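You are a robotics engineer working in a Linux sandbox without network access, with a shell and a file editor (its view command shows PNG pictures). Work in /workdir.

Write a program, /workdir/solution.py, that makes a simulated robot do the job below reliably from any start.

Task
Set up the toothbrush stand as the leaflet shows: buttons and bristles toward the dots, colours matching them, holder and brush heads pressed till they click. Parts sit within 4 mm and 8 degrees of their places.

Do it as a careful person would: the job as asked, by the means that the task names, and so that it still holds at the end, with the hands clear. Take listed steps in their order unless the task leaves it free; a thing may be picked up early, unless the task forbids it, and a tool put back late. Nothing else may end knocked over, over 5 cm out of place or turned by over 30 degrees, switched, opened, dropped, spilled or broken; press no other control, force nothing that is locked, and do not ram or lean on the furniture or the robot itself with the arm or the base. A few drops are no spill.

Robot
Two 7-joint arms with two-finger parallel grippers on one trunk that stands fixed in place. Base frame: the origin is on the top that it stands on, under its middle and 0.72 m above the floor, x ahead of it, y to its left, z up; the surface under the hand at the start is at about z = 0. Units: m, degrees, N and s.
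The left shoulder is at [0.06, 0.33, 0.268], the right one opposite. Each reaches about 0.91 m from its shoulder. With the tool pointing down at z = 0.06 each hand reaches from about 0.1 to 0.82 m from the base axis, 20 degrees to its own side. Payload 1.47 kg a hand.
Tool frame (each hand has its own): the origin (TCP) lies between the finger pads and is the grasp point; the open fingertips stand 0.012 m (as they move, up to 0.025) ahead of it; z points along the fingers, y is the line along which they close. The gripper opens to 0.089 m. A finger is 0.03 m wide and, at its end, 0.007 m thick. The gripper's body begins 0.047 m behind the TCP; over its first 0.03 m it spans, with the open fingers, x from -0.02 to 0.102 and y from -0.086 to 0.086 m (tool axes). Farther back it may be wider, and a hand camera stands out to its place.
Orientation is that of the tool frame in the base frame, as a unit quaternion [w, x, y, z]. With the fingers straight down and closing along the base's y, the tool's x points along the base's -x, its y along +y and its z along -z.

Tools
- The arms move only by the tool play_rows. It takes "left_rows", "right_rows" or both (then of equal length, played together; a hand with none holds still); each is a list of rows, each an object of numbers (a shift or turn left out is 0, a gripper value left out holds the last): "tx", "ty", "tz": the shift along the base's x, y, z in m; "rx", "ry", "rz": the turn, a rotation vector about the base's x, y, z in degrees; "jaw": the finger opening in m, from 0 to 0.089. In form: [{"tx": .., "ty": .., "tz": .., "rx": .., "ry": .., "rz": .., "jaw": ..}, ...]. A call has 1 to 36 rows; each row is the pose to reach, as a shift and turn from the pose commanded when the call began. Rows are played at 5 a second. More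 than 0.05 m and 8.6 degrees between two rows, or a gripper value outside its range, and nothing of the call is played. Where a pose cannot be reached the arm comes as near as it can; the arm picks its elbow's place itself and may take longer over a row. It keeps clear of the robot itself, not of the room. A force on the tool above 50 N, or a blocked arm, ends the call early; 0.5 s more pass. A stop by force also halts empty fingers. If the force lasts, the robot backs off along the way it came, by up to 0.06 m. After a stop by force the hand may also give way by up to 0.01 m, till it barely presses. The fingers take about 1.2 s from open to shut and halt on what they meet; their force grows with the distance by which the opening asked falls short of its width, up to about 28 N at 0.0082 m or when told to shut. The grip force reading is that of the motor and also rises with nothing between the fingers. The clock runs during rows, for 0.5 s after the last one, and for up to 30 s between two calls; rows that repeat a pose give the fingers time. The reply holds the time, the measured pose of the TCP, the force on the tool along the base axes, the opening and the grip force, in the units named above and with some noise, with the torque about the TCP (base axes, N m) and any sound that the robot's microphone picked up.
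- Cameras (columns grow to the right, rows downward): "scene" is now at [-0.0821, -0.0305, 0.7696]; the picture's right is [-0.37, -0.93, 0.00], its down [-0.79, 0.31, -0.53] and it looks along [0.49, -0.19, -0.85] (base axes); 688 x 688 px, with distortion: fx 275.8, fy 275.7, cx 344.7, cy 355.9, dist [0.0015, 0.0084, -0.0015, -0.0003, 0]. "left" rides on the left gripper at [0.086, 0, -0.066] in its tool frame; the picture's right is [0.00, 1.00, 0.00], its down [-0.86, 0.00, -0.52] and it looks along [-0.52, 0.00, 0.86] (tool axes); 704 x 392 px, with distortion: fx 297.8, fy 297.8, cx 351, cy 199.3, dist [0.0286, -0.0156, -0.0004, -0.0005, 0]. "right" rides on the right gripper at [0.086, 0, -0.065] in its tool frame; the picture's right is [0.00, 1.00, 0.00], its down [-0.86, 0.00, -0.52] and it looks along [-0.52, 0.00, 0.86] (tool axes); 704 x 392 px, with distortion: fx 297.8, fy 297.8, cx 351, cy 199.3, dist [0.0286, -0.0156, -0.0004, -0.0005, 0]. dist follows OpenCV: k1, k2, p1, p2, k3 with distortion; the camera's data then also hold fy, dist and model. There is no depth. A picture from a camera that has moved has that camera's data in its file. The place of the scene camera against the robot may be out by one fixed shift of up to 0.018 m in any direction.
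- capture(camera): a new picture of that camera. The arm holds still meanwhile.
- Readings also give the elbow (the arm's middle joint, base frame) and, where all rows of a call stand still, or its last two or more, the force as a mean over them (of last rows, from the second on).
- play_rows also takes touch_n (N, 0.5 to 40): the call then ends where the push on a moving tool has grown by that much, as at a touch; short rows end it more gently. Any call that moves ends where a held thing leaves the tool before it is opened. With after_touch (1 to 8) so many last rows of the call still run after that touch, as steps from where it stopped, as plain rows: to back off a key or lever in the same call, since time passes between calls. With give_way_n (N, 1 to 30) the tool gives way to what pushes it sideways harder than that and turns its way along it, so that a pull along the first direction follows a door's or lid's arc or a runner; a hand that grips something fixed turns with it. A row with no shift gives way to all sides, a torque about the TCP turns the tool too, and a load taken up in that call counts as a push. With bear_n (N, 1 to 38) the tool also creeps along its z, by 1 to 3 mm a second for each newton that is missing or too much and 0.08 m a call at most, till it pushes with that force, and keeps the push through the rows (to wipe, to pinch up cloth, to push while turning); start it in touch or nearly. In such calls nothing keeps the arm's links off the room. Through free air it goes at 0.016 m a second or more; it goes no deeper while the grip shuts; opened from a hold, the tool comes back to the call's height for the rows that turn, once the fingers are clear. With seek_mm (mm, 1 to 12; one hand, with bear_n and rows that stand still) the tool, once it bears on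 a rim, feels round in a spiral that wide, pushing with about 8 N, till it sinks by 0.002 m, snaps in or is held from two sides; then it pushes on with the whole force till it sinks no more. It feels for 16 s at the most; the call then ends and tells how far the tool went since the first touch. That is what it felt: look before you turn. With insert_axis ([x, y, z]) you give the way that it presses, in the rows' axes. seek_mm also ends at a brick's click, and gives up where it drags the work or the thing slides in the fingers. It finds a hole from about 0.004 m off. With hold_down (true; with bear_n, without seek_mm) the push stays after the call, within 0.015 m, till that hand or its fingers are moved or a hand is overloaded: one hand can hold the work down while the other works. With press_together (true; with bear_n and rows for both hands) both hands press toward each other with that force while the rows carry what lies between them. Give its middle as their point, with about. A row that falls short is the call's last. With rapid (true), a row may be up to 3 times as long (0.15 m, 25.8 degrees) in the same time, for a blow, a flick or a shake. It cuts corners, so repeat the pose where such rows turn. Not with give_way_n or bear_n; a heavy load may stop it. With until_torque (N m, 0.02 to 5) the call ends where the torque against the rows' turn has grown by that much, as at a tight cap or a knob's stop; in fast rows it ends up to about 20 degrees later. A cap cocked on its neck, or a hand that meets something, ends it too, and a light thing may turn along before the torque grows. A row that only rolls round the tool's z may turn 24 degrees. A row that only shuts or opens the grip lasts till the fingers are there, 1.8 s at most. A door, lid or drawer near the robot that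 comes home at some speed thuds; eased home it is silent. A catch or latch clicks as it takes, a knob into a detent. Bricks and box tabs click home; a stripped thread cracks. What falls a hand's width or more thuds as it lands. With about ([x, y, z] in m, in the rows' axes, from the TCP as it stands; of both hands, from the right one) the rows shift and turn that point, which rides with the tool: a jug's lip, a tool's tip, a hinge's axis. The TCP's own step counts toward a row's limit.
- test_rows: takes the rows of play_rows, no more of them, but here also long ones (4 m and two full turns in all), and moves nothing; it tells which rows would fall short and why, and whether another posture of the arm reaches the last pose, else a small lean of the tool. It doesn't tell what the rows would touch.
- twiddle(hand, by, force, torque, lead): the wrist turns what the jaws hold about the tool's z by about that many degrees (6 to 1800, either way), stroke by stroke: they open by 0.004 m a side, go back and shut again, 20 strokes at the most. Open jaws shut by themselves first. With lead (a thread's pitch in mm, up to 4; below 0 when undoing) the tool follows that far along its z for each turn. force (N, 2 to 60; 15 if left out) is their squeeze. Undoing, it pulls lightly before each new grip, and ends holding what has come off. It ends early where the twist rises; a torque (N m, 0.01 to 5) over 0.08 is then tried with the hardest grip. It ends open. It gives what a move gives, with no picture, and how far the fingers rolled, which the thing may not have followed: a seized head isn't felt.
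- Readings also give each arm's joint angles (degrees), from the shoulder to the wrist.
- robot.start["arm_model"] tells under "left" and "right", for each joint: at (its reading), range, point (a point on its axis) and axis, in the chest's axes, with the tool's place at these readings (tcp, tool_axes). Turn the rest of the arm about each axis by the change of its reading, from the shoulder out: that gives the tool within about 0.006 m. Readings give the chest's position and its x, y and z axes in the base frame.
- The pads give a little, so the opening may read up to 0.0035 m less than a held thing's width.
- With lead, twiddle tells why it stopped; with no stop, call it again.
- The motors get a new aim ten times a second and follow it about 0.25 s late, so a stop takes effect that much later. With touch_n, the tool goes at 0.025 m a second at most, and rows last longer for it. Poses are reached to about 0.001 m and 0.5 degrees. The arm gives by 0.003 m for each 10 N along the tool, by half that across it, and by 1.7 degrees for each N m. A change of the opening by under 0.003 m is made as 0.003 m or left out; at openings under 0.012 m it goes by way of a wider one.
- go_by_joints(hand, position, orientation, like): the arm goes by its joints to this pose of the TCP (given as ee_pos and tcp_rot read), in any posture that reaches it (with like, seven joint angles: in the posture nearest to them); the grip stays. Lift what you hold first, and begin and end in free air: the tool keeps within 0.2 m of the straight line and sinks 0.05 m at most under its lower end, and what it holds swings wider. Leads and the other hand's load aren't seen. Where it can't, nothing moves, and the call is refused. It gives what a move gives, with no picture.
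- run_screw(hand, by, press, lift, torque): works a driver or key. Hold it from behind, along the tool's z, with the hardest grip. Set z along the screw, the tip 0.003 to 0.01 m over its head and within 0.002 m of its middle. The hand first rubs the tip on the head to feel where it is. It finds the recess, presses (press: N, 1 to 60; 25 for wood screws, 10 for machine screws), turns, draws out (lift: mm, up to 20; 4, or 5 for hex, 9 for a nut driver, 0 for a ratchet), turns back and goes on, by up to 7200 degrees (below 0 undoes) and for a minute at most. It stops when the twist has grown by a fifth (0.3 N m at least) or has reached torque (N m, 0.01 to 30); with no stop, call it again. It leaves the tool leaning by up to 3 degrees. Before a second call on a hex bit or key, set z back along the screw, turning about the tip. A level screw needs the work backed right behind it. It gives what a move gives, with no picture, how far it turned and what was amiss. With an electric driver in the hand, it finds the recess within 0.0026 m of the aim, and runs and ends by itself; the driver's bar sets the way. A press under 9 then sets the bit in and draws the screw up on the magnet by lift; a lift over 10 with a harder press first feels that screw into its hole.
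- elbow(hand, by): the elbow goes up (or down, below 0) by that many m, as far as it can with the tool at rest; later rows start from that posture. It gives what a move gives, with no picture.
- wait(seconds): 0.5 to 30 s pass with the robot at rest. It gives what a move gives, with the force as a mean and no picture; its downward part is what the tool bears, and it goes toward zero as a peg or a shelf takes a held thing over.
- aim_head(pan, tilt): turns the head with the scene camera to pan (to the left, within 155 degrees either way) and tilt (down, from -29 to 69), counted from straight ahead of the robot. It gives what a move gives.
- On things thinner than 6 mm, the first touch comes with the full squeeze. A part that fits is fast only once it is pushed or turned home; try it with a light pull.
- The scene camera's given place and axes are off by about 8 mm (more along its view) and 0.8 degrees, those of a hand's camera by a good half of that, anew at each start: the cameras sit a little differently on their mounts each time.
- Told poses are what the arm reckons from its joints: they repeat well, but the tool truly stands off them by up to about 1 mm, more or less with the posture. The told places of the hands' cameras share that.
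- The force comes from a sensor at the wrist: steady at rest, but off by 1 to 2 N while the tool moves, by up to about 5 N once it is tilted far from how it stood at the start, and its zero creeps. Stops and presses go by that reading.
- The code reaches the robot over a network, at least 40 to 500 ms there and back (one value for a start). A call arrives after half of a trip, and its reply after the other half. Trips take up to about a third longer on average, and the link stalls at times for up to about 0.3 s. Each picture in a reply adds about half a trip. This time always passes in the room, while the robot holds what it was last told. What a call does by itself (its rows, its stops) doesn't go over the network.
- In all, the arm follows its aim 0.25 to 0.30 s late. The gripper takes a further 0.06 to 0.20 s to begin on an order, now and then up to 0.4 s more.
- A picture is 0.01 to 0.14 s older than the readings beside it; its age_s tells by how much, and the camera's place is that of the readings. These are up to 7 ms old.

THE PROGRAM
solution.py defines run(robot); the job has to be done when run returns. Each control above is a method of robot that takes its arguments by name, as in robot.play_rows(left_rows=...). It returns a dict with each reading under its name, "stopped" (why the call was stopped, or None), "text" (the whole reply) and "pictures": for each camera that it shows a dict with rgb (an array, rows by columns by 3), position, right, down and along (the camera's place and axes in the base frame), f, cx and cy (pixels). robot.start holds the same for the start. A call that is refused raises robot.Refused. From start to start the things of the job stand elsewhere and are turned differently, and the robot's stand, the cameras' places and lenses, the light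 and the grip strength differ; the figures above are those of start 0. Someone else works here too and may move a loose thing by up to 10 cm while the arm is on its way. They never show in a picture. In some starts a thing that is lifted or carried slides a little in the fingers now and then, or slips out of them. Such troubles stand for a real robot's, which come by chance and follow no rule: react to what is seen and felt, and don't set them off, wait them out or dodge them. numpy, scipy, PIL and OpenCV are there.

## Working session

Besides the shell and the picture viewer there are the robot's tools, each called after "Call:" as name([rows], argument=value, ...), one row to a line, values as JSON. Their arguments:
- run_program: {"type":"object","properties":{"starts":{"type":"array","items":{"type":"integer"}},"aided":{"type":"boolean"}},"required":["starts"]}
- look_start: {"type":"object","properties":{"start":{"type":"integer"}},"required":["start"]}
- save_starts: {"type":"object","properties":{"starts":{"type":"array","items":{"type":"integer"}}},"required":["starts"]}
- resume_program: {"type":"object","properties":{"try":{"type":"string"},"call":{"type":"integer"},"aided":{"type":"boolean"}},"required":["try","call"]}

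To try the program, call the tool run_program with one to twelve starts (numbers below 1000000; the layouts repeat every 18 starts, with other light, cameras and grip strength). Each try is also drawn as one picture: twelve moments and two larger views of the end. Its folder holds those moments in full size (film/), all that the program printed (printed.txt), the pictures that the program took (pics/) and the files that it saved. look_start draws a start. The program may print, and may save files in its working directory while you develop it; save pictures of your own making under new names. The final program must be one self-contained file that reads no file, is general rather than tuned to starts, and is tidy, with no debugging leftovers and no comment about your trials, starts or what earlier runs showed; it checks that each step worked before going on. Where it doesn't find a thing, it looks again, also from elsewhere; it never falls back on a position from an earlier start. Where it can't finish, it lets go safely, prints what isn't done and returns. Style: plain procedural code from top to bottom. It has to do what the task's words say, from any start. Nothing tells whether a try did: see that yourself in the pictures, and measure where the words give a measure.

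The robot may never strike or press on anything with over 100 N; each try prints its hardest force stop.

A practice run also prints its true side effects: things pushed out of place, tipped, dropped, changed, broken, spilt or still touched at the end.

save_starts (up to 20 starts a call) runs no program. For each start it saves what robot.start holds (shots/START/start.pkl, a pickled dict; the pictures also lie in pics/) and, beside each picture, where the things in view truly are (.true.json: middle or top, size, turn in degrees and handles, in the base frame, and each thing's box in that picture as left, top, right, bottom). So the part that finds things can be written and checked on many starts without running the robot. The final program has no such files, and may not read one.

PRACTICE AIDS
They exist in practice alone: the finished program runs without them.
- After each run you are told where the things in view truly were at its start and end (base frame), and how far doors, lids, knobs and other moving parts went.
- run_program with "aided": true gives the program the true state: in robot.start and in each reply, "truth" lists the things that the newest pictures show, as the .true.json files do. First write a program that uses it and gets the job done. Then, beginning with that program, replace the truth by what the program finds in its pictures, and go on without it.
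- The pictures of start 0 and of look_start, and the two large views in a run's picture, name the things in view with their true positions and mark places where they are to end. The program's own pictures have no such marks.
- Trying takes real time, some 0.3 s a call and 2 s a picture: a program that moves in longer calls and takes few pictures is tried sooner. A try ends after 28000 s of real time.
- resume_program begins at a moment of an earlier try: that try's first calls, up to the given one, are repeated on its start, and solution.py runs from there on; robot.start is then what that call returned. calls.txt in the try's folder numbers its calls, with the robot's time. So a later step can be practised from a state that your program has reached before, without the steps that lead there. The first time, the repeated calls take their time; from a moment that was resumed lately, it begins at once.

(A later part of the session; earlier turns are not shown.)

Call:
run_program(starts=[93,74,69,84,82,60,62,65,67,68,70,71], aided=true)

```text
start 93: the program ran to its end; ended at 1966 s after 1127 calls; force stops 0; side effects: none; picture: runs/022_start93/film.png
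truly, at the start (base frame, m): toothbrush base middle [0.345, -0.308, 0.013], turned 136.0 degrees; toothbrush handle middle [0.162, -0.212, 0.07], turned 118.0 degrees; colour ring middle [0.505, -0.231, 0.004], turned 66.0 degrees; bristle cover middle [0.629, -0.632, 0.013], turned -25.0 degrees; toothbrush handle middle [0.219, -0.159, 0.07], turned 138.0 degrees; colour ring middle [0.488, -0.185, 0.004], turned -19.0 degrees; toothbrush handle middle [0.125, -0.028, 0.07], turned 129.0 degrees; colour ring middle [0.383, -0.181, 0.004], turned -67.0 degrees; bristle cover middle [0.596, -0.279, 0.013], turned 75.0 degrees; toothbrush handle middle [0.139, 0.042, 0.07], turned 98.0 degrees; colour ring middle [0.665, -0.598, 0.004], turned -154.0 degrees; bristle cover middle [0.622, -0.359, 0.013], turned 90.0 degrees; tooth tumbler middle [0.29, -0.017, 0.038], turned 111.0 degrees; mint paste tube middle [0.033, -0.129, 0.056], turned 68.0 degrees; sand timer middle [-0.093, -0.127, 0.038], turned 105.0 degrees; toothbrush head middle [0.533, -0.648, 0.042], turned 132.0 degrees
truly, at the end (base frame, m): toothbrush base middle [0.345, -0.308, 0.013], turned 136.0 degrees; toothbrush handle middle [0.302, -0.228, 0.078], turned 134.0 degrees; colour ring middle [0.427, -0.348, 0.127], turned 44.0 degrees; bristle cover middle [0.431, -0.345, 0.188], turned -44.0 degrees; toothbrush handle middle [0.428, -0.348, 0.078], turned 135.0 degrees; colour ring middle [0.385, -0.308, 0.127], turned -34.0 degrees; bristle cover middle [0.389, -0.305, 0.188], turned -43.0 degrees; toothbrush handle middle [0.386, -0.308, 0.078], turned 138.0 degrees; colour ring middle [0.344, -0.268, 0.127], turned -75.0 degrees; bristle cover middle [0.346, -0.265, 0.188], turned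 -44.0 degrees; toothbrush handle middle [0.344, -0.268, 0.078], turned 135.0 degrees; colour ring middle [0.301, -0.228, 0.127], turned -99.0 degrees; bristle cover middle [0.304, -0.225, 0.188], turned 136.0 degrees; tooth tumbler middle [0.38, -0.385, 0.054], turned 43.0 degrees; mint paste tube middle [0.303, -0.311, 0.082], turned -43.0 degrees; sand timer middle [0.268, -0.276, 0.058], turned -109.0 degrees
there is no free way for the left hand
forced drop
forced drop
forced drop
The toothbrush stand is set up.

start 74: the program ran to its end; ended at 1561 s after 973 calls; force stops 0; side effects: none; picture: runs/022_start74/film.png
truly, at the start (base frame, m): toothbrush base middle [0.288, 0.293, 0.013], turned 136.0 degrees; toothbrush handle middle [0.33, 0.081, 0.07], turned -111.0 degrees; colour ring middle [0.433, 0.288, 0.004], turned 136.0 degrees; bristle cover middle [0.403, 0.517, 0.013], turned -155.0 degrees; toothbrush handle middle [0.259, 0.083, 0.07], turned -143.0 degrees; colour ring middle [0.354, 0.408, 0.004], turned 87.0 degrees; bristle cover middle [0.347, 0.474, 0.013], turned 32.0 degrees; toothbrush handle middle [0.189, 0.024, 0.07], turned -117.0 degrees; colour ring middle [0.715, 0.277, 0.004], turned -146.0 degrees; bristle cover middle [0.642, 0.328, 0.013], turned 127.0 degrees; toothbrush handle middle [0.095, 0.013, 0.07], turned -119.0 degrees; colour ring middle [0.372, 0.364, 0.004], turned -176.0 degrees; bristle cover middle [0.664, 0.559, 0.013], turned 124.0 degrees; tooth tumbler middle [0.223, 0.181, 0.038], turned -68.0 degrees; mint paste tube middle [0.254, -0.045, 0.056], turned 77.0 degrees; sand timer middle [0.154, 0.086, 0.038], turned -138.0 degrees
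truly, at the end (base frame, m): toothbrush base middle [0.288, 0.293, 0.013], turned 136.0 degrees; toothbrush handle middle [0.328, 0.294, 0.078], turned 136.0 degrees; colour ring middle [0.371, 0.254, 0.127], turned 127.0 degrees; bristle cover middle [0.373, 0.257, 0.188], turned 137.0 degrees; toothbrush handle middle [0.37, 0.254, 0.078], turned 136.0 degrees; colour ring middle [0.329, 0.294, 0.127], turned 57.0 degrees; bristle cover middle [0.331, 0.296, 0.188], turned -43.0 degrees; toothbrush handle middle [0.286, 0.334, 0.078], turned 135.0 degrees; colour ring middle [0.287, 0.333, 0.127], turned -144.0 degrees; bristle cover middle [0.288, 0.337, 0.188], turned 136.0 degrees; toothbrush handle middle [0.244, 0.373, 0.078], turned 137.0 degrees; colour ring middle [0.244, 0.373, 0.127], turned -172.0 degrees; bristle cover middle [0.247, 0.376, 0.188], turned 137.0 degrees; tooth tumbler middle [0.324, 0.216, 0.054], turned -54.0 degrees; mint paste tube middle [0.246, 0.29, 0.082], turned 136.0 degrees; sand timer middle [0.21, 0.324, 0.058], turned -85.0 degrees
the holder is not where it was
forced drop
forced drop
forced drop
The toothbrush stand is set up.

start 69: the program ran to its end; ended at 1722 s after 1060 calls; force stops 0; side effects: none; picture: runs/022_start69/film.png
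truly, at the start (base frame, m): toothbrush base middle [0.382, -0.268, 0.013], turned -43.0 degrees; toothbrush handle middle [0.542, -0.358, 0.07], turned -56.0 degrees; colour ring middle [0.119, 0.066, 0.004], turned 50.0 degrees; bristle cover middle [0.208, -0.261, 0.013], turned -174.0 degrees; toothbrush handle middle [0.601, -0.384, 0.07], turned -70.0 degrees; colour ring middle [0.141, -0.235, 0.004], turned -114.0 degrees; bristle cover middle [0.318, 0.079, 0.013], turned -106.0 degrees; toothbrush handle middle [0.571, -0.422, 0.07], turned -54.0 degrees; colour ring middle [0.118, -0.005, 0.012], turned 76.0 degrees; bristle cover middle [0.077, -0.072, 0.013], turned 44.0 degrees; toothbrush handle middle [0.652, -0.499, 0.07], turned -41.0 degrees; colour ring middle [-0.007, -0.16, 0.004], turned -54.0 degrees; bristle cover middle [0.438, -0.183, 0.013], turned -11.0 degrees; tooth tumbler middle [0.515, -0.452, 0.038], turned -136.0 degrees; mint paste tube middle [0.359, -0.576, 0.056], turned -154.0 degrees; sand timer middle [0.625, -0.533, 0.038], turned -29.0 degrees
truly, at the end (base frame, m): toothbrush base middle [0.382, -0.268, 0.013], turned -43.0 degrees; toothbrush handle middle [0.343, -0.269, 0.078], turned -43.0 degrees; colour ring middle [0.3, -0.229, 0.127], turned -6.0 degrees; bristle cover middle [0.298, -0.231, 0.188], turned 137.0 degrees; toothbrush handle middle [0.426, -0.348, 0.078], turned -43.0 degrees; colour ring middle [0.343, -0.268, 0.127], turned -141.0 degrees; bristle cover middle [0.341, -0.271, 0.188], turned 137.0 degrees; toothbrush handle middle [0.385, -0.308, 0.078], turned -44.0 degrees; colour ring middle [0.385, -0.308, 0.127], turned 28.0 degrees; bristle cover middle [0.383, -0.311, 0.188],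 turned 137.0 degrees; toothbrush handle middle [0.3, -0.229, 0.078], turned -44.0 degrees; colour ring middle [0.427, -0.348, 0.127], turned -96.0 degrees; bristle cover middle [0.424, -0.35, 0.188], turned -43.0 degrees; tooth tumbler middle [0.347, -0.192, 0.054], turned -47.0 degrees; mint paste tube middle [0.424, -0.264, 0.082], turned 137.0 degrees; sand timer middle [0.461, -0.298, 0.058], turned -10.0 degrees
forced drop
forced drop
the red cover is not where it was
forced drop
The toothbrush stand is set up.

start 84: the program ran to its end; ended at 1864 s after 1196 calls; force stops 0; side effects: none; picture: runs/022_start84/film.png
truly, at the start (base frame, m): toothbrush base middle [0.262, -0.37, 0.013], turned -46.0 degrees; toothbrush handle middle [0.485, -0.368, 0.07], turned -66.0 degrees; colour ring middle [0.342, -0.263, 0.004], turned 123.0 degrees; bristle cover middle [0.124, -0.265, 0.013], turned 110.0 degrees; toothbrush handle middle [0.437, -0.439, 0.07], turned -69.0 degrees; colour ring middle [0.376, -0.082, 0.004], turned -51.0 degrees; bristle cover middle [0.44, -0.224, 0.013], turned -41.0 degrees; toothbrush handle middle [0.643, -0.387, 0.07], turned -66.0 degrees; colour ring middle [0.372, -0.324, 0.004], turned 124.0 degrees; bristle cover middle [0.204, -0.125, 0.013], turned 45.0 degrees; toothbrush handle middle [0.634, -0.509, 0.07], turned -23.0 degrees; colour ring middle [0.364, 0.095, 0.004], turned -78.0 degrees; bristle cover middle [0.279, -0.195, 0.013], turned 157.0 degrees; tooth tumbler middle [0.535, -0.468, 0.038], turned 21.0 degrees; mint paste tube middle [0.459, -0.302, 0.056], turned -72.0 degrees; sand timer middle [0.565, -0.312, 0.038], turned 133.0 degrees
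truly, at the end (base frame, m): toothbrush base middle [0.262, -0.37, 0.013], turned -46.0 degrees; toothbrush handle middle [0.182, -0.328, 0.078], turned -49.0 degrees; colour ring middle [0.181, -0.327, 0.127], turned 110.0 degrees; bristle cover middle [0.18, -0.331, 0.188], turned -46.0 degrees; toothbrush handle middle [0.262, -0.411, 0.078], turned -48.0 degrees; colour ring middle [0.222, -0.369, 0.127], turned -102.0 degrees; bristle cover middle [0.219, -0.371, 0.188], turned -46.0 degrees; toothbrush handle middle [0.303, -0.452, 0.078], turned -47.0 degrees; colour ring middle [0.262, -0.41, 0.127], turned 99.0 degrees; bristle cover middle [0.26, -0.414, 0.188], turned -46.0 degrees; toothbrush handle middle [0.222, -0.369, 0.078], turned -47.0 degrees; colour ring middle [0.303, -0.452, 0.127], turned -159.0 degrees; bristle cover middle [0.301, -0.455, 0.188], turned 134.0 degrees; tooth tumbler middle [0.23, -0.292, 0.054], turned 120.0 degrees; mint paste tube middle [0.304, -0.368, 0.082], turned -46.0 degrees; sand timer middle [0.339, -0.405, 0.058], turned 56.0 degrees
the right hand was stopped on its way
the right hand was stopped on its way
forced drop
forced drop
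forced drop
The toothbrush stand is set up.

start 82: the program ran to its end; ended at 2272 s after 1409 calls; force stops 0; side effects: none; picture: runs/022_start82/film.png
truly, at the start (base frame, m): toothbrush base middle [0.385, 0.278, 0.013], turned -134.0 degrees; toothbrush handle middle [0.355, 0.078, 0.07], turned -125.0 degrees; colour ring middle [0.718, 0.317, 0.004], turned -175.0 degrees; bristle cover middle [0.508, 0.238, 0.013], turned -161.0 degrees; toothbrush handle middle [0.274, 0.126, 0.07], turned -148.0 degrees; colour ring middle [0.353, 0.429, 0.004], turned -119.0 degrees; bristle cover middle [0.321, 0.371, 0.013], turned -5.0 degrees; toothbrush handle middle [0.272, -0.045, 0.07], turned -153.0 degrees; colour ring middle [0.634, 0.344, 0.004], turned 0.0 degrees; bristle cover middle [0.524, 0.551, 0.013], turned 150.0 degrees; toothbrush handle middle [0.098, 0.033, 0.07], turned -126.0 degrees; colour ring middle [0.546, 0.452, 0.012], turned -90.0 degrees; bristle cover middle [0.214, 0.263, 0.013], turned 94.0 degrees; tooth tumbler middle [0.272, 0.413, 0.038], turned 141.0 degrees; mint paste tube middle [0.223, 0.073, 0.056], turned 24.0 degrees; toothbrush head middle [0.673, 0.491, 0.042], turned -145.0 degrees
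truly, at the end (base frame, m): toothbrush base middle [0.386, 0.278, 0.013], turned -134.0 degrees; toothbrush handle middle [0.386, 0.318, 0.078], turned -135.0 degrees; colour ring middle [0.427, 0.359, 0.127], turned -172.0 degrees; bristle cover middle [0.425, 0.362, 0.188], turned 46.0 degrees; toothbrush handle middle [0.305, 0.235, 0.078], turned -134.0 degrees; colour ring middle [0.386, 0.318, 0.127], turned -144.0 degrees; bristle cover middle [0.384, 0.32, 0.188], turned -134.0 degrees; toothbrush handle middle [0.427, 0.359, 0.078], turned -135.0 degrees; colour ring middle [0.346, 0.276, 0.127], turned -13.0 degrees; bristle cover middle [0.344, 0.279, 0.188], turned 46.0 degrees; toothbrush handle middle [0.346, 0.277, 0.078], turned -134.0 degrees; colour ring middle [0.305, 0.235, 0.127], turned -147.0 degrees; bristle cover middle [0.302, 0.238, 0.188], turned 46.0 degrees; tooth tumbler middle [0.463, 0.311, 0.054], turned 125.0 degrees; mint paste tube middle [0.388, 0.236, 0.082], turned 45.0 degrees; sand timer middle [0.354, 0.2, 0.058], turned 57.0 degrees
the fingers did not get down to the timer
the fingers did not get down to the timer
the fingers did not get down to the timer
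the fingers did not get down to the timer
the tumbler is not where it was
forced drop
the fingers did not get down to the timer
forced drop
forced drop
the head is not where it was
the head is not where it was
The toothbrush stand is set up.

start 60: the program ran to its end; ended at 1367 s after 846 calls; force stops 0; side effects: none; picture: runs/022_start60/film.png
truly, at the start (base frame, m): toothbrush base middle [0.382, 0.255, 0.013], turned -127.0 degrees; toothbrush handle middle [0.238, 0.148, 0.07], turned -97.0 degrees; colour ring middle [0.549, 0.426, 0.012], turned 38.0 degrees; bristle cover middle [0.426, 0.508, 0.013], turned 36.0 degrees; toothbrush handle middle [0.242, 0.066, 0.07], turned -135.0 degrees; colour ring middle [0.612, 0.617, 0.004], turned -100.0 degrees; bristle cover middle [0.517, 0.511, 0.013], turned -32.0 degrees; toothbrush handle middle [0.184, -0.024, 0.07], turned -100.0 degrees; colour ring middle [0.777, 0.389, 0.004], turned -96.0 degrees; bristle cover middle [0.51, 0.71, 0.013], turned 59.0 degrees; toothbrush handle middle [0.139, -0.056, 0.07], turned -143.0 degrees; colour ring middle [0.509, 0.209, 0.004], turned 36.0 degrees; bristle cover middle [0.395, 0.433, 0.013], turned 4.0 degrees; tooth tumbler middle [0.281, -0.045, 0.038], turned 63.0 degrees; mint paste tube middle [0.183, 0.272, 0.056], turned 102.0 degrees; sand timer middle [0.274, 0.358, 0.038], turned 152.0 degrees
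truly, at the end (base frame, m): toothbrush base middle [0.382, 0.255, 0.013], turned -127.0 degrees; toothbrush handle middle [0.342, 0.249, 0.078], turned -129.0 degrees; colour ring middle [0.412, 0.341, 0.127], turned 30.0 degrees; bristle cover middle [0.41, 0.342, 0.188], turned -127.0 degrees; toothbrush handle middle [0.413, 0.341, 0.078], turned -126.0 degrees; colour ring middle [0.379, 0.295, 0.127], turned -132.0 degrees; bristle cover middle [0.375, 0.297, 0.188], turned -127.0 degrees; toothbrush handle middle [0.308, 0.203, 0.078], turned -128.0 degrees; colour ring middle [0.342, 0.25, 0.127], turned -113.0 degrees; bristle cover middle [0.34, 0.251, 0.188], turned 53.0 degrees; toothbrush handle middle [0.378, 0.295, 0.078], turned -127.0 degrees; colour ring middle [0.308, 0.203, 0.127], turned 24.0 degrees; bristle cover middle [0.304, 0.205, 0.188], turned 52.0 degrees; tooth tumbler middle [0.454, 0.298, 0.054], turned 120.0 degrees; mint paste tube middle [0.39, 0.214, 0.082], turned -127.0 degrees; sand timer middle [0.36, 0.174, 0.058], turned 123.0 degrees
forced drop
forced drop
forced drop
the left hand was stopped on its way
The toothbrush stand is set up.

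start 62: the program ran to its end; ended at 2720 s after 1344 calls; force stops 0; side effects: none; picture: runs/022_start62/film.png
truly, at the start (base frame, m): toothbrush base middle [0.346, -0.31, 0.013], turned -147.0 degrees; toothbrush handle middle [0.573, -0.291, 0.07], turned -66.0 degrees; colour ring middle [0.149, -0.241, 0.004], turned -90.0 degrees; bristle cover middle [-0.032, -0.246, 0.013], turned -6.0 degrees; toothbrush handle middle [0.616, -0.349, 0.07], turned -76.0 degrees; colour ring middle [0.294, -0.159, 0.004], turned 89.0 degrees; bristle cover middle [0.342, 0.044, 0.013], turned -108.0 degrees; toothbrush handle middle [0.558, -0.419, 0.07], turned -50.0 degrees; colour ring middle [0.272, 0.166, 0.004], turned 41.0 degrees; bristle cover middle [0.061, -0.093, 0.013], turned 49.0 degrees; toothbrush handle middle [0.624, -0.527, 0.07], turned -26.0 degrees; colour ring middle [-0.041, -0.162, 0.004], turned 36.0 degrees; bristle cover middle [0.186, -0.183, 0.013], turned 29.0 degrees; tooth tumbler middle [0.714, -0.468, 0.038], turned -73.0 degrees; mint paste tube middle [0.38, -0.497, 0.056], turned 177.0 degrees; sand timer middle [0.443, -0.583, 0.038], turned -161.0 degrees
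truly, at the end (base frame, m): toothbrush base middle [0.346, -0.31, 0.013], turned -147.0 degrees; toothbrush handle middle [0.307, -0.303, 0.078], turned -145.0 degrees; colour ring middle [0.403, -0.238, 0.127], turned -114.0 degrees; bristle cover middle [0.401, -0.235, 0.188], turned -147.0 degrees; toothbrush handle middle [0.403, -0.239, 0.078], turned -147.0 degrees; colour ring middle [0.354, -0.271, 0.127], turned 64.0 degrees; bristle cover middle [0.353, -0.268, 0.188], turned -147.0 degrees; toothbrush handle middle [0.355, -0.271, 0.078], turned -146.0 degrees; colour ring middle [0.306, -0.303, 0.127], turned -29.0 degrees; bristle cover middle [0.305, -0.299, 0.188], turned 33.0 degrees; toothbrush handle middle [0.258, -0.334, 0.078], turned -146.0 degrees; colour ring middle [0.257, -0.334, 0.127], turned -155.0 degrees; bristle cover middle [0.256, -0.331, 0.188], turned 33.0 degrees; tooth tumbler middle [0.429, -0.294, 0.054], turned -52.0 degrees; mint paste tube middle [0.339, -0.352, 0.082], turned -147.0 degrees; sand timer middle [0.298, -0.378, 0.058], turned -136.0 degrees
forced drop
forced drop
the handle doesn't go into its seat
the right hand was stopped on its way
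the right hand was stopped on its way
forced drop
The work can't go on: time cap
", line 1855, in retire
    park(state.hand)
    ~~~~^^^^^^^^^^^^
  File "solution.py", line 980, in park
    return travel(hand, goal)
  File "solution.py", line 1983, in travel
    if _D.t>_CAP: raise RuntimeError('time cap')
                  ^^^^^^^^^^^^^^^^^^^^^^^^^^^^^^
RuntimeError: time cap

start 65: the program ran to its end; ended at 1529 s after 962 calls; force stops 0; side effects: none; picture: runs/022_start65/film.png
truly, at the start (base frame, m): toothbrush base middle [0.328, 0.395, 0.013], turned -47.0 degrees; toothbrush handle middle [0.397, 0.137, 0.07], turned -162.0 degrees; colour ring middle [0.753, 0.363, 0.004], turned -49.0 degrees; bristle cover middle [0.706, 0.31, 0.013], turned -161.0 degrees; toothbrush handle middle [0.305, 0.154, 0.07], turned -156.0 degrees; colour ring middle [0.487, 0.658, 0.004], turned -149.0 degrees; bristle cover middle [0.437, 0.202, 0.013], turned 112.0 degrees; toothbrush handle middle [0.207, 0.044, 0.07], turned -130.0 degrees; colour ring middle [0.36, 0.534, 0.004], turned 112.0 degrees; bristle cover middle [0.497, 0.461, 0.013], turned 161.0 degrees; toothbrush handle middle [0.27, 0.01, 0.07], turned -169.0 degrees; colour ring middle [0.512, 0.292, 0.004], turned 88.0 degrees; bristle cover middle [0.534, 0.521, 0.013], turned 163.0 degrees; tooth tumbler middle [0.287, 0.253, 0.038], turned -69.0 degrees; mint paste tube middle [0.147, -0.03, 0.056], turned 52.0 degrees; sand timer middle [0.168, 0.263, 0.038], turned 149.0 degrees
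truly, at the end (base frame, m): toothbrush base middle [0.328, 0.395, 0.013], turned -47.0 degrees; toothbrush handle middle [0.367, 0.312, 0.078], turned -47.0 degrees; colour ring middle [0.248, 0.438, 0.127], turned -18.0 degrees; bristle cover middle [0.246, 0.436, 0.188], turned 133.0 degrees; toothbrush handle middle [0.328, 0.354, 0.078], turned -49.0 degrees; colour ring middle [0.288, 0.396, 0.127], turned -174.0 degrees; bristle cover middle [0.286, 0.393, 0.188], turned -46.0 degrees; toothbrush handle middle [0.248, 0.438, 0.078], turned -47.0 degrees; colour ring middle [0.328, 0.354, 0.127], turned 84.0 degrees; bristle cover middle [0.325, 0.352, 0.188], turned -47.0 degrees; toothbrush handle middle [0.288, 0.396, 0.078], turned -48.0 degrees; colour ring middle [0.367, 0.313, 0.127], turned 93.0 degrees; bristle cover middle [0.365, 0.31, 0.188], turned 133.0 degrees; tooth tumbler middle [0.297, 0.473, 0.054], turned -26.0 degrees; mint paste tube middle [0.37, 0.396, 0.082], turned 133.0 degrees; sand timer middle [0.405, 0.359, 0.058], turned -170.0 degrees
forced drop
forced drop
forced drop
The toothbrush stand is set up.

start 67: the program ran to its end; ended at 1586 s after 1012 calls; force stops 0; side effects: none; picture: runs/022_start67/film.png
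truly, at the start (base frame, m): toothbrush base middle [0.3, -0.195, 0.013], turned -45.0 degrees; toothbrush handle middle [0.444, -0.306, 0.07], turned -36.0 degrees; colour ring middle [0.214, -0.257, 0.004], turned -57.0 degrees; bristle cover middle [0.25, 0.157, 0.013], turned -137.0 degrees; toothbrush handle middle [0.543, -0.309, 0.07], turned -72.0 degrees; colour ring middle [0.073, -0.148, 0.004], turned 171.0 degrees; bristle cover middle [0.281, -0.041, 0.013], turned -112.0 degrees; toothbrush handle middle [0.513, -0.401, 0.07], turned -64.0 degrees; colour ring middle [0.109, 0.229, 0.004], turned -78.0 degrees; bristle cover middle [0.034, 0.109, 0.013], turned -25.0 degrees; toothbrush handle middle [0.513, -0.484, 0.07], turned -25.0 degrees; colour ring middle [0.124, -0.018, 0.012], turned -169.0 degrees; bristle cover middle [0.133, -0.195, 0.013], turned 5.0 degrees; tooth tumbler middle [0.274, -0.365, 0.038], turned -117.0 degrees; mint paste tube middle [0.589, -0.441, 0.056], turned 164.0 degrees; sand timer middle [0.604, -0.313, 0.038], turned 46.0 degrees
truly, at the end (base frame, m): toothbrush base middle [0.3, -0.195, 0.013], turned -45.0 degrees; toothbrush handle middle [0.301, -0.235, 0.078], turned -46.0 degrees; colour ring middle [0.22, -0.152, 0.127], turned 34.0 degrees; bristle cover middle [0.217, -0.155, 0.188], turned 136.0 degrees; toothbrush handle middle [0.219, -0.153, 0.078], turned -46.0 degrees; colour ring middle [0.26, -0.193, 0.127], turned 117.0 degrees; bristle cover middle [0.258, -0.196, 0.188], turned 135.0 degrees; toothbrush handle middle [0.26, -0.193, 0.078], turned -41.0 degrees; bristle cover middle [0.299, -0.237, 0.188], turned 136.0 degrees; toothbrush handle middle [0.343, -0.276, 0.078], turned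 -46.0 degrees; colour ring middle [0.343, -0.276, 0.127], turned 152.0 degrees; bristle cover middle [0.34, -0.278, 0.188], turned -45.0 degrees; tooth tumbler middle [0.268, -0.117, 0.054], turned -57.0 degrees; mint paste tube middle [0.343, -0.192, 0.082], turned 135.0 degrees; sand timer middle [0.378, -0.228, 0.058], turned 67.0 degrees; toothbrush head middle [0.3, -0.236, 0.165], turned -46.0 degrees
forced drop
forced drop
forced drop
the yellow cover is not where it was
The toothbrush stand is set up.

start 68: the program ran to its end; ended at 1772 s after 1029 calls; force stops 0; side effects: none; picture: runs/022_start68/film.png
truly, at the start (base frame, m): toothbrush base middle [0.368, -0.261, 0.013], turned -40.0 degrees; toothbrush handle middle [0.477, -0.405, 0.07], turned -28.0 degrees; colour ring middle [0.11, -0.102, 0.004], turned 125.0 degrees; bristle cover middle [0.464, -0.17, 0.013], turned 159.0 degrees; toothbrush handle middle [0.526, -0.484, 0.07], turned -89.0 degrees; colour ring middle [0.17, -0.144, 0.004], turned -120.0 degrees; bristle cover middle [0.274, -0.318, 0.013], turned 129.0 degrees; toothbrush handle middle [0.592, -0.439, 0.07], turned -20.0 degrees; colour ring middle [0.295, 0.03, 0.004], turned -177.0 degrees; bristle cover middle [0.018, -0.094, 0.013], turned 136.0 degrees; toothbrush handle middle [0.466, -0.51, 0.07], turned -12.0 degrees; colour ring middle [0.229, 0.06, 0.004], turned -124.0 degrees; bristle cover middle [0.172, 0.114, 0.013], turned 11.0 degrees; tooth tumbler middle [0.543, -0.349, 0.038], turned -59.0 degrees; mint paste tube middle [0.673, -0.527, 0.056], turned 139.0 degrees; sand timer middle [0.681, -0.441, 0.038], turned 104.0 degrees
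truly, at the end (base frame, m): toothbrush base middle [0.368, -0.261, 0.013], turned -40.0 degrees; toothbrush handle middle [0.328, -0.264, 0.078], turned -37.0 degrees; colour ring middle [0.284, -0.226, 0.127], turned 81.0 degrees; bristle cover middle [0.282, -0.229, 0.188], turned 140.0 degrees; toothbrush handle middle [0.283, -0.227, 0.078], turned -40.0 degrees; colour ring middle [0.328, -0.264, 0.127], turned -156.0 degrees; bristle cover middle [0.326, -0.267, 0.188], turned 140.0 degrees; toothbrush handle middle [0.372, -0.301, 0.078], turned -41.0 degrees; colour ring middle [0.372, -0.302, 0.127], turned 129.0 degrees; bristle cover middle [0.371, -0.304, 0.188], turned 140.0 degrees; toothbrush handle middle [0.416, -0.338, 0.078], turned -43.0 degrees; colour ring middle [0.416, -0.337, 0.127], turned 167.0 degrees; bristle cover middle [0.413, -0.341, 0.188], turned -40.0 degrees; tooth tumbler middle [0.329, -0.186, 0.054], turned -24.0 degrees; mint paste tube middle [0.41, -0.256, 0.082], turned 139.0 degrees; sand timer middle [0.448, -0.288, 0.058], turned 117.0 degrees
forced drop
the right hand was stopped on its way
the blue ring is not where it was
forced drop
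the right hand was stopped on its way
forced drop
The toothbrush stand is set up.

start 70: the program ran to its end; ended at 2705 s after 1810 calls; force stops 0; side effects: none; picture: runs/022_start70/film.png
truly, at the start (base frame, m): toothbrush base middle [0.315, 0.357, 0.013], turned -131.0 degrees; toothbrush handle middle [0.301, 0.079, 0.07], turned -95.0 degrees; colour ring middle [0.446, 0.285, 0.004], turned -43.0 degrees; bristle cover middle [0.674, 0.358, 0.013], turned 133.0 degrees; toothbrush handle middle [0.234, 0.183, 0.07], turned -170.0 degrees; colour ring middle [0.404, 0.506, 0.004], turned -100.0 degrees; bristle cover middle [0.541, 0.286, 0.013], turned 150.0 degrees; toothbrush handle middle [0.145, 0.067, 0.07], turned -138.0 degrees; colour ring middle [0.496, 0.34, 0.004], turned -109.0 degrees; bristle cover middle [0.579, 0.539, 0.013], turned -28.0 degrees; toothbrush handle middle [0.206, 0.106, 0.07], turned -113.0 degrees; colour ring middle [0.741, 0.373, 0.004], turned -172.0 degrees; bristle cover middle [0.596, 0.603, 0.013], turned -82.0 degrees; tooth tumbler middle [0.357, 0.129, 0.038], turned -73.0 degrees; mint paste tube middle [0.214, -0.094, 0.056], turned 13.0 degrees; sand timer middle [0.16, 0.26, 0.038], turned -132.0 degrees
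truly, at the end (base frame, m): toothbrush base middle [0.315, 0.357, 0.013], turned -131.0 degrees; toothbrush handle middle [0.237, 0.31, 0.078], turned -132.0 degrees; bristle cover middle [0.674, 0.358, 0.013], turned 133.0 degrees; toothbrush handle middle [0.351, 0.441, 0.078], turned -131.0 degrees; colour ring middle [0.313, 0.398, 0.127], turned -113.0 degrees; bristle cover middle [0.541, 0.286, 0.013], turned 150.0 degrees; toothbrush handle middle [0.313, 0.398, 0.078], turned -133.0 degrees; colour ring middle [0.275, 0.355, 0.127], turned -106.0 degrees; bristle cover middle [0.579, 0.539, 0.013], turned -28.0 degrees; toothbrush handle middle [0.275, 0.355, 0.078], turned -131.0 degrees; colour ring middle [0.236, 0.309, 0.127], turned 173.0 degrees; bristle cover middle [0.596, 0.603, 0.013], turned -82.0 degrees; tooth tumbler middle [0.39, 0.396, 0.054], turned -33.0 degrees; mint paste tube middle [0.319, 0.316, 0.082], turned 48.0 degrees; sand timer middle [0.288, 0.278, 0.058], turned -117.0 degrees; toothbrush head middle [0.682, 0.467, 0.042], turned -133.0 degrees
forced drop
forced drop
the yellow ring is not where it was
the blue ring is not where it was
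The work can't go on: time cap
", line 1855, in retire
    park(state.hand)
    ~~~~^^^^^^^^^^^^
  File "solution.py", line 980, in park
    return travel(hand, goal)
  File "solution.py", line 1983, in travel
    if _D.t>_CAP: raise RuntimeError('time cap')
                  ^^^^^^^^^^^^^^^^^^^^^^^^^^^^^^
RuntimeError: time cap

start 71: the program ran to its end; ended at 1568 s after 878 calls; force stops 0; side effects: none; picture: runs/022_start71/film.png
truly, at the start (base frame, m): toothbrush base middle [0.378, 0.272, 0.013], turned -131.0 degrees; toothbrush handle middle [0.277, 0.123, 0.07], turned -123.0 degrees; colour ring middle [0.603, 0.585, 0.004], turned 154.0 degrees; bristle cover middle [0.402, 0.58, 0.013], turned 133.0 degrees; toothbrush handle middle [0.247, 0.029, 0.07], turned -144.0 degrees; colour ring middle [0.55, 0.275, 0.004], turned 39.0 degrees; bristle cover middle [0.28, 0.412, 0.013], turned 88.0 degrees; toothbrush handle middle [0.078, 0.106, 0.07], turned -167.0 degrees; colour ring middle [0.292, 0.366, 0.004], turned -44.0 degrees; bristle cover middle [0.486, 0.611, 0.013], turned 34.0 degrees; toothbrush handle middle [0.184, 0.039, 0.07], turned -175.0 degrees; colour ring middle [0.437, 0.444, 0.004], turned 174.0 degrees; bristle cover middle [0.439, 0.536, 0.013], turned 6.0 degrees; tooth tumbler middle [0.333, 0.053, 0.038], turned -124.0 degrees; mint paste tube middle [0.221, -0.057, 0.056], turned 106.0 degrees; sand timer middle [0.107, -0.108, 0.038], turned -167.0 degrees
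truly, at the end (base frame, m): toothbrush base middle [0.378, 0.272, 0.013], turned -131.0 degrees; toothbrush handle middle [0.3, 0.225, 0.078], turned -131.0 degrees; colour ring middle [0.414, 0.356, 0.127], turned 129.0 degrees; bristle cover middle [0.412, 0.359, 0.188], turned 49.0 degrees; toothbrush handle middle [0.414, 0.356, 0.078], turned -132.0 degrees; colour ring middle [0.376, 0.312, 0.127], turned 35.0 degrees; bristle cover middle [0.374, 0.315, 0.188], turned 48.0 degrees; toothbrush handle middle [0.338, 0.269, 0.078], turned -132.0 degrees; colour ring middle [0.338, 0.268, 0.127], turned -63.0 degrees; bristle cover middle [0.336, 0.272, 0.188], turned 48.0 degrees; toothbrush handle middle [0.376, 0.312, 0.078], turned -132.0 degrees; colour ring middle [0.3, 0.225, 0.127], turned 133.0 degrees; bristle cover middle [0.297, 0.227, 0.188], turned -131.0 degrees; tooth tumbler middle [0.453, 0.31, 0.054], turned -76.0 degrees; mint paste tube middle [0.383, 0.23, 0.082], turned -132.0 degrees; sand timer middle [0.35, 0.193, 0.058], turned -116.0 degrees
forced drop
forced drop
forced drop
The toothbrush stand is set up.
```

```bash
cd /workdir; grep -H "leant\|blocked\|REFUSED\|Traceback" runs/022_*/log.txt | cut -c1-220; cat dev/sum.sh; bash dev/sum.sh 022_start70 0 2000 "PLAN\|TROUBLE\|RECOVER\|FORCED\|FOUND\|SETDOWN\|HEMMED\|RELAY\|GOTCLEAR\|INSPECT" 170 | head -120
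```

```text
runs/022_start62/log.txt:[1343 2718s] Traceback (most recent call last):
runs/022_start62/log.txt:[1344 2718s] Traceback (most recent call last):
runs/022_start70/log.txt:[1809 2705s] Traceback (most recent call last):
runs/022_start70/log.txt:[1810 2705s] Traceback (most recent call last):
#!/bin/bash
# sum.sh RUN [from] [to] [pattern] [width]: main events
awk -F'[][ ]' "\$2>=${2:-0} && \$2<=${3:-99999}" /workdir/runs/$1/log.txt | grep -E "${4:-PLAN [a-z]|TROUBLE|RECOVER|HEMMED|SETDOWN|LOOKED|INSPECTED|REFUSED|Traceback|Error}" | grep -vE "INSPECTED unseen \[\] missing \[\]" | sed "s/{'stopped in row[^}]*}//; s/stopped in row \([0-9]*\) (\w* hand)/stop\1/; s/  */ /g; s/\[ /[/g; s/{'touch_n': /t{/; s/; the commanded pose is now the measured one//" | cut -c1-${5:-150}
```

```bash
cd /workdir; bash dev/sum.sh 022_start70 0 2000 "PLAN [a-z]|TROUBLE|RECOVER|FORCED|FOUND|SETDOWN|HEMMED|RELAY|GOTCLEAR|INSPECTED|LOOKED" 170 | head -120
```

```text
[109 132s] FOUND rack s0.79 m0.76 [604.5 424.2 0. ] y-133.1 t0.0 up1.00; holder s0.93 m0.55 [101.2 203.8 0. ] y117.2 t0.0 up1.00; tumbler s0.91 m0.53 [356.8 129. 0. ] y-6
[111 132s] PLAN holder 1 left w46 cost6.3 pick[13 -72 5 187 12] place[24 -8 6 228 12]
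[155 226s] PLAN timer 185 left w23 cost3.5 pick[12 -35 8 193 24] place[23 -13 10 192 24]
[178 264s] PLAN tube 22 left w11 cost0.2 pick[45 -70 11 264 0] place[26 -3 14 232 0]
[219 324s] PLAN tumbler 266 left w57 cost0.0 pick[36 -34 8 208 0] place[34 11 9 203 0]
[264 386s] PLAN handle 72 left w29 cost0.1 pick[23 -40 11 140 0] place[31 21 11 118 0]
[292 426s] PLAN handle 33 left w24 cost0.5 pick[28 -72 11 294 0] place[26 15 11 214 0]
[324 471s] PLAN handle 8 left w24 cost2.4 pick[27 -57 11 304 0] place[22 6 11 223 0]
[356 516s] PLAN handle 7 left w24 cost2.2 pick[35 -47 11 125 -12] place[18 -8 12 45 -12]
[398 584s] PLAN blue ring 378 left w18 cost0.0 pick[39 -7 3 180 0] place[31 21 15 178 0]
[409 601s] FORCED DROP blue ring 7 9 [397.3 388.5 162.1] y8.8 t0.4
[411 604s] TROUBLE in insert : forced drop
[411 604s] RECOVER
[427 629s] FOUND missing ['blue ring'] cpu1
[467 688s] FOUND missing ['blue ring'] cpu9
[491 723s] FOUND missing ['blue ring'] cpu11
[519 763s] TROUBLE in travel : there is no free way for the left hand
[523 763s] TROUBLE in travel : there is no free way for the left hand
[527 763s] TROUBLE in travel : there is no free way for the left hand
[551 803s] FOUND missing ['blue ring'] cpu13
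[551 803s] LOOKED missing ['blue ring']
[568 839s] FOUND missing ['blue ring'] cpu1
[608 898s] FOUND missing ['blue ring'] cpu8
[632 933s] FOUND missing ['blue ring'] cpu10
[660 972s] TROUBLE in travel : there is no free way for the left hand
[664 972s] TROUBLE in travel : there is no free way for the left hand
[668 972s] TROUBLE in travel : there is no free way for the left hand
[692 1012s] FOUND missing ['blue ring'] cpu17
[692 1012s] LOOKED missing ['blue ring']
[694 1012s] PLAN red ring 330 left w18 cost0.0 pick[39 27 3 191 0] place[26 15 15 184 0]
[708 1051s] FORCED DROP red ring 0 11 [404. 505.2 30.3] y-22.3 t0.1
[710 1054s] TROUBLE in insert : forced drop
[710 1054s] RECOVER
[725 1077s] FOUND red ring s1.08 m0.90 [404.3 505.5 0. ] y1.5 t0.0 up1.00; missing ['blue ring'] cpu5
[766 1138s] FOUND missing ['blue ring'] cpu9
[790 1174s] FOUND missing ['blue ring'] cpu10
[818 1212s] TROUBLE in travel : there is no free way for the left hand
[822 1212s] TROUBLE in travel : there is no free way for the left hand
[826 1212s] TROUBLE in travel : there is no free way for the left hand
[850 1253s] FOUND missing ['blue ring'] cpu9
[850 1253s] LOOKED missing ['blue ring']
[852 1253s] PLAN red ring 288 left w18 cost0.0 pick[39 27 3 229 0] place[26 15 15 229 0]
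[878 1301s] PLAN yellow ring 617 left w18 cost0.1 pick[44 1 3 231 0] place[22 6 15 222 0]
[883 1308s] TROUBLE in take : the yellow ring is not where it was
[883 1308s] RECOVER
[897 1329s] FOUND yellow ring s1.02 m0.74 [433.9 340.8 0. ] y1.1 t0.0 up1.00; missing ['blue ring'] cpu3
[937 1389s] FOUND missing ['blue ring'] cpu8
[961 1423s] FOUND missing ['blue ring'] cpu11
[989 1463s] TROUBLE in travel : there is no free way for the left hand
[993 1463s] TROUBLE in travel : there is no free way for the left hand
[997 1463s] TROUBLE in travel : there is no free way for the left hand
[1021 1503s] FOUND blue ring s0.50 m0.20 [331.7 454.8 35.3] y63.7 t90.0 up0.00; missing [] cpu7
[1021 1503s] LOOKED missing []
[1023 1503s] PLAN yellow ring 255 left w18 cost0.0 pick[37 2 3 149 0] place[22 6 15 147 0]
[1051 1551s] PLAN purple ring 374 left w18 cost0.7 pick[68 3 3 180 0] place[18 -7 15 176 0]
[1091 1613s] HEMMED ['blue ring'] 0
[1091 1613s] RELAY? blue ring [331.7 454.8 35.3] y63.7 t90.0
[1091 1613s] RELAY? blue ring [331.7 454.8 35.3] y63.7 t90.0
[1091 1613s] RELAY? blue ring [331.7 454.8 35.3] y63.7 t90.0
[1091 1613s] RELAY? handle [351.8 440.4 6.8] y-131.1 t0.1
[1093 1613s] PLAN handle 2965 left w24 cost2.9 pick[31 21 11 28 0] place[46 32 11 180 0]
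[1103 1651s] SETDOWN handle [450. 570. 0.] y31.6 t0.0
[1128 1691s] LOOKED missing []
[1128 1691s] RELAY? blue ring [331.7 454.8 35.3] y63.7 t90.0
[1130 1691s] PLAN blue ring 71 left w18 cost5.5 pick[30 26 6 217 30] place[51 48 1 91 -60]
[1135 1703s] TROUBLE in take : the blue ring is not where it was
[1135 1703s] RECOVER
[1152 1728s] FOUND missing ['blue ring'] cpu2
[1194 1788s] FOUND missing ['blue ring'] cpu9
[1218 1823s] FOUND missing ['blue ring'] cpu12
[1246 1863s] TROUBLE in travel : there is no free way for the left hand
[1250 1863s] TROUBLE in travel : there is no free way for the left hand
[1254 1863s] TROUBLE in travel : there is no free way for the left hand
[1278 1903s] FOUND missing ['blue ring'] cpu13
[1278 1903s] LOOKED missing ['blue ring']
[1295 1938s] FOUND missing ['blue ring'] cpu2
[1336 1998s] FOUND missing ['blue ring'] cpu8
[1360 2032s] FOUND missing ['blue ring'] cpu12
[1388 2073s] TROUBLE in travel : there is no free way for the left hand
[1392 2073s] TROUBLE in travel : there is no free way for the left hand
[1396 2073s] TROUBLE in travel : there is no free way for the left hand
[1420 2113s] FOUND missing ['blue ring'] cpu15
[1420 2113s] LOOKED missing ['blue ring']
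[1439 2154s] FOUND missing ['blue ring'] cpu2
[1481 2215s] FOUND missing ['blue ring'] cpu10
[1505 2251s] FOUND missing ['blue ring'] cpu9
[1533 2288s] TROUBLE in travel : there is no free way for the left hand
[1537 2288s] TROUBLE in travel : there is no free way for the left hand
[1541 2288s] TROUBLE in travel : there is no free way for the left hand
[1565 2328s] FOUND missing ['blue ring'] cpu12
[1565 2328s] INSPECTED unseen [] missing ['blue ring']
[1567 2328s] PLAN handle 12 left w24 cost2.6 pick[46 32 11 178 0] place[31 21 11 28 0]
[1611 2416s] FOUND missing ['blue ring'] cpu1
[1652 2476s] FOUND missing ['blue ring'] cpu7
[1676 2508s] FOUND missing ['blue ring'] cpu8
[1704 2545s] TROUBLE in travel : there is no free way for the left hand
[1708 2545s] TROUBLE in travel : there is no free way for the left hand
[1712 2545s] TROUBLE in travel : there is no free way for the left hand
[1736 2585s] FOUND missing ['blue ring'] cpu14
[1736 2585s] INSPECTED unseen [] missing ['blue ring']
[1753 2623s] FOUND missing ['blue ring'] cpu1
[1794 2681s] FOUND missing ['blue ring'] cpu8
```

```bash
cd /workdir; bash dev/sum.sh 022_start62 0 2000 "PLAN [a-z]|TROUBLE|RECOVER|FORCED|FOUND|SETDOWN|HEMMED|RELAY|GOTCLEAR|INSPECTED|LOOKED" 170 | head -120
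```

```text
[102 163s] FOUND rack s0.93 m0.76 [198.8 -59. 0. ] y138.9 t0.0 up1.00; holder s1.01 m0.56 [504.3 -445.4 -0. ] y-44.4 t0.0 up1.00; tumbler s0.92 m0.46 [714.5 -468.8 0. ] y
[102 163s] PLAN holder 2 None
[102 163s] RELAY? holder [504.3 -445.5 -0. ] y-44.4 t0.0
[102 163s] PLAN holder 84 None
[109 207s] PLAN holder 10 None
[109 207s] PLAN holder 3 None
[109 207s] RELAY? holder [504.3 -445.5 -0. ] y-44.4 t0.0
[109 207s] PLAN holder 84 None
[109 207s] PLAN holder 10 None
[109 207s] RELAY? handle [558.1 -418.8 -0. ] y-50.4 t0.0
[111 207s] PLAN handle 977 right w24 cost1.0 pick[51 -10 11 140 0] place[54 -46 11 180 0]
[120 230s] SETDOWN handle [435. -720. 0.] y-46.1 t0.0
[144 274s] LOOKED missing []
[146 274s] PLAN holder 11 right w46 cost0.9 pick[46 -15 5 150 0] place[26 -7 6 41 0]
[185 343s] PLAN timer 462 right w23 cost0.0 pick[46 -33 8 176 0] place[24 -12 10 180 0]
[214 399s] PLAN tube 20 right w11 cost0.0 pick[36 -28 11 204 0] place[28 -4 14 218 0]
[252 466s] PLAN tumbler 380 right w57 cost0.1 pick[67 -12 8 174 0] place[37 6 9 177 0]
[263 488s] FORCED DROP tumbler 0 14 [714.6 -468.8 30.3] y-2.7 t0.1
[265 492s] TROUBLE in insert : forced drop
[265 492s] RECOVER
[281 521s] FOUND tumbler s0.99 m0.44 [714.3 -469.1 -0. ] y-3.1 t0.0 up1.00; missing [] cpu4
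[281 521s] LOOKED missing []
[283 521s] PLAN tumbler 355 right w57 cost0.1 pick[67 -12 8 219 0] place[37 6 9 222 0]
[322 596s] PLAN handle 56 right w29 cost0.4 pick[56 -2 11 196 0] place[36 15 11 108 0]
[344 641s] PLAN handle 29 right w24 cost0.5 pick[51 4 11 290 0] place[30 11 11 202 0]
[357 672s] FORCED DROP handle 10 21 [298.6 -311.7 131.2] y-66.2 t0.1
[359 676s] TROUBLE in insert : forced drop
[359 676s] RECOVER
[376 710s] FOUND missing ['handle'] cpu13
[418 797s] FOUND missing ['handle'] cpu47
[445 866s] FOUND missing ['handle'] cpu53
[467 924s] TROUBLE in travel : there is no free way for the right hand
[471 924s] TROUBLE in travel : there is no free way for the right hand
[475 924s] TROUBLE in travel : there is no free way for the right hand
[499 976s] FOUND missing ['handle'] cpu69
[499 976s] LOOKED missing ['handle']
[501 976s] PLAN handle 19 right w24 cost1.5 pick[60 -19 11 173 0] place[30 11 11 22 0]
[562 1121s] TROUBLE in insert : the handle doesn't go into its seat
[562 1121s] RECOVER
[564 1123s] SETDOWN handle [450. -465. 0.] y-19.1 t0.0
[586 1168s] FOUND handle s0.91 m0.87 [478. -477.7 14.6] y98.4 t90.0 up-0.00; handle s0.93 m0.71 [223.4 -272.8 14.6] y-19.8 t90.0 up-0.00; missing [] cpu19
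[586 1168s] LOOKED missing []
[588 1168s] PLAN handle 10 right w24 cost2.6 pick[54 -46 11 179 12] place[31 12 12 26 12]
[600 1215s] TROUBLE in travel : the right hand was stopped on its way
[600 1215s] RECOVER
[617 1246s] FOUND handle s1.04 m0.47 [231.9 -476.1 0. ] y-66.0 t0.0 up1.00; missing [] cpu9
[617 1246s] LOOKED missing []
[619 1246s] PLAN handle 9 right w24 cost2.6 pick[22 -40 11 339 -12] place[31 12 12 206 -12]
[643 1304s] RELAY? handle [478. -477.8 14.6] y85.3 t90.0 [223.4 -272.8 14.6] y-19.8 t90.0
[645 1304s] PLAN handle 77 right w24 cost6.2 pick[25 28 3 192 30] place[33 -44 9 279 -60]
[655 1325s] SETDOWN handle [315. -555. 0.] y-164.5 t0.0
[684 1383s] LOOKED missing []
[686 1383s] PLAN handle 10 right w24 cost1.9 pick[34 -41 11 239 0] place[25 6 11 207 0]
[713 1435s] RELAY? handle [478.1 -477.7 14.6] y99.7 t90.0
[715 1435s] PLAN handle 431 right w24 cost2.2 pick[36 -17 3 170 6] place[46 -24 3 180 6]
[725 1466s] SETDOWN handle [558.9 -553.6 14.6] y65.9 t90.0
[727 1469s] TROUBLE in travel : the right hand was stopped on its way
[727 1469s] RECOVER
[743 1498s] FOUND handle s0.84 m0.87 [483.3 -479.1 14.6] y34.5 t90.0 up-0.00; missing [] cpu16
[743 1498s] LOOKED missing []
[743 1498s] RELAY? handle [483.3 -479.1 14.6] y-145.5 t90.0
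[745 1498s] PLAN handle 544 right w24 cost2.2 pick[37 -18 3 170 -6] place[40 -24 3 180 -6]
[755 1546s] SETDOWN handle [499.1 -523.2 14.6] y-113.7 t90.0
[776 1586s] LOOKED missing []
[776 1586s] RELAY? handle [499.9 -522.4 14.6] y-148.4 t90.0
[778 1586s] PLAN handle 138 right w24 cost5.4 pick[39 -24 3 180 -30] place[52 -26 9 55 60]
[788 1607s] SETDOWN handle [540. -555. 0.] y-171.1 t0.0
[812 1657s] LOOKED missing []
[814 1657s] PLAN handle 9 right w24 cost0.6 pick[53 -25 11 213 0] place[20 -1 11 214 0]
[852 1729s] PLAN blue ring 437 right w18 cost3.0 pick[13 45 3 163 30] place[36 15 15 160 30]
[877 1777s] PLAN red ring 638 right w18 cost0.3 pick[29 36 3 202 0] place[30 11 15 202 0]
[903 1826s] PLAN yellow ring 484 right w18 cost0.0 pick[54 67 3 172 0] place[25 6 15 177 0]
[931 1876s] PLAN purple ring 1071 right w18 cost2.5 pick[19 122 3 335 -12] place[20 0 15 273 -12]
[979 1972s] PLAN head 42 right w11 cost1.5 pick[36 75 5 154 0] place[36 15 18 108 0]
[1007 2030s] PLAN head 26 right w11 cost3.2 pick[34 66 5 163 0] place[30 11 18 111 0]
[1035 2086s] PLAN head 15 right w11 cost2.9 pick[33 57 5 172 0] place[25 6 18 117 0]
[1063 2141s] PLAN head 7 right w11 cost1.7 pick[33 47 5 182 0] place[20 -1 18 124 0]
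[1108 2226s] PLAN blue cover 5 None
[1108 2226s] RELAY? blue cover [-31.6 -245.5 0. ] y-6.4 t0.0
[1120 2226s] PLAN blue cover 1905 None
[1127 2301s] PLAN blue cover 5563 None
[1132 2301s] PLAN blue cover 12 right w16 cost7.3 pick[12 138 4 330 -24] place[35 16 21 302 -24]
[1161 2366s] PLAN red cover 19 right w20 cost0.1 pick[47 53 3 197 0] place[30 12 21 201 0]
[1187 2414s] PLAN yellow cover 4 right w16 cost0.8 pick[24 90 3 49 0] place[25 7 21 116 0]
[1201 2442s] FORCED DROP yellow cover 13 18 [227.5 -222.3 176.5] y37.8 t0.1
[1203 2445s] TROUBLE in insert : forced drop
[1203 2445s] RECOVER
[1219 2474s] FOUND yellow cover s1.08 m0.83 [254.2 -75.4 18.1] y-93.6 t90.0 up-0.00; missing [] cpu6
[1219 2474s] LOOKED missing []
[1219 2474s] RELAY? yellow cover [254.2 -75.4 18.1] y-93.6 t90.0
[1221 2474s] PLAN yellow cover 550 right w25 cost5.4 rough pick[31 55 4 212 0] place[48 64 3 210 0]
[1231 2506s] SETDOWN yellow cover [282.7 105.9 10.1] y-85.8 t90.0
[1253 2548s] FOUND yellow cover s0.97 m0.94 [295.2 107.3 10.1] y-86.1 t90.0 up0.00; missing [] cpu3
[1253 2548s] LOOKED missing []
[1253 2548s] RELAY? yellow cover [295.2 107.3 10.1] y-86.1 t90.0
[1255 2548s] PLAN yellow cover 22 right w16 cost6.5 pick[48 64 3 285 30] place[51 -11 3 315 -60]
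[1265 2572s] SETDOWN yellow cover [555. -405. 0.] y-162.9 t0.0
[1295 2633s] LOOKED missing []
[1297 2633s] PLAN yellow cover 24 right w20 cost0.1 pick[50 -9 3 206 0] place[25 7 21 206 0]
[1321 2676s] PLAN purple cover 24 right w20 cost1.4 pick[19 50 3 163 12] place[19 -1 21 207 11]
```

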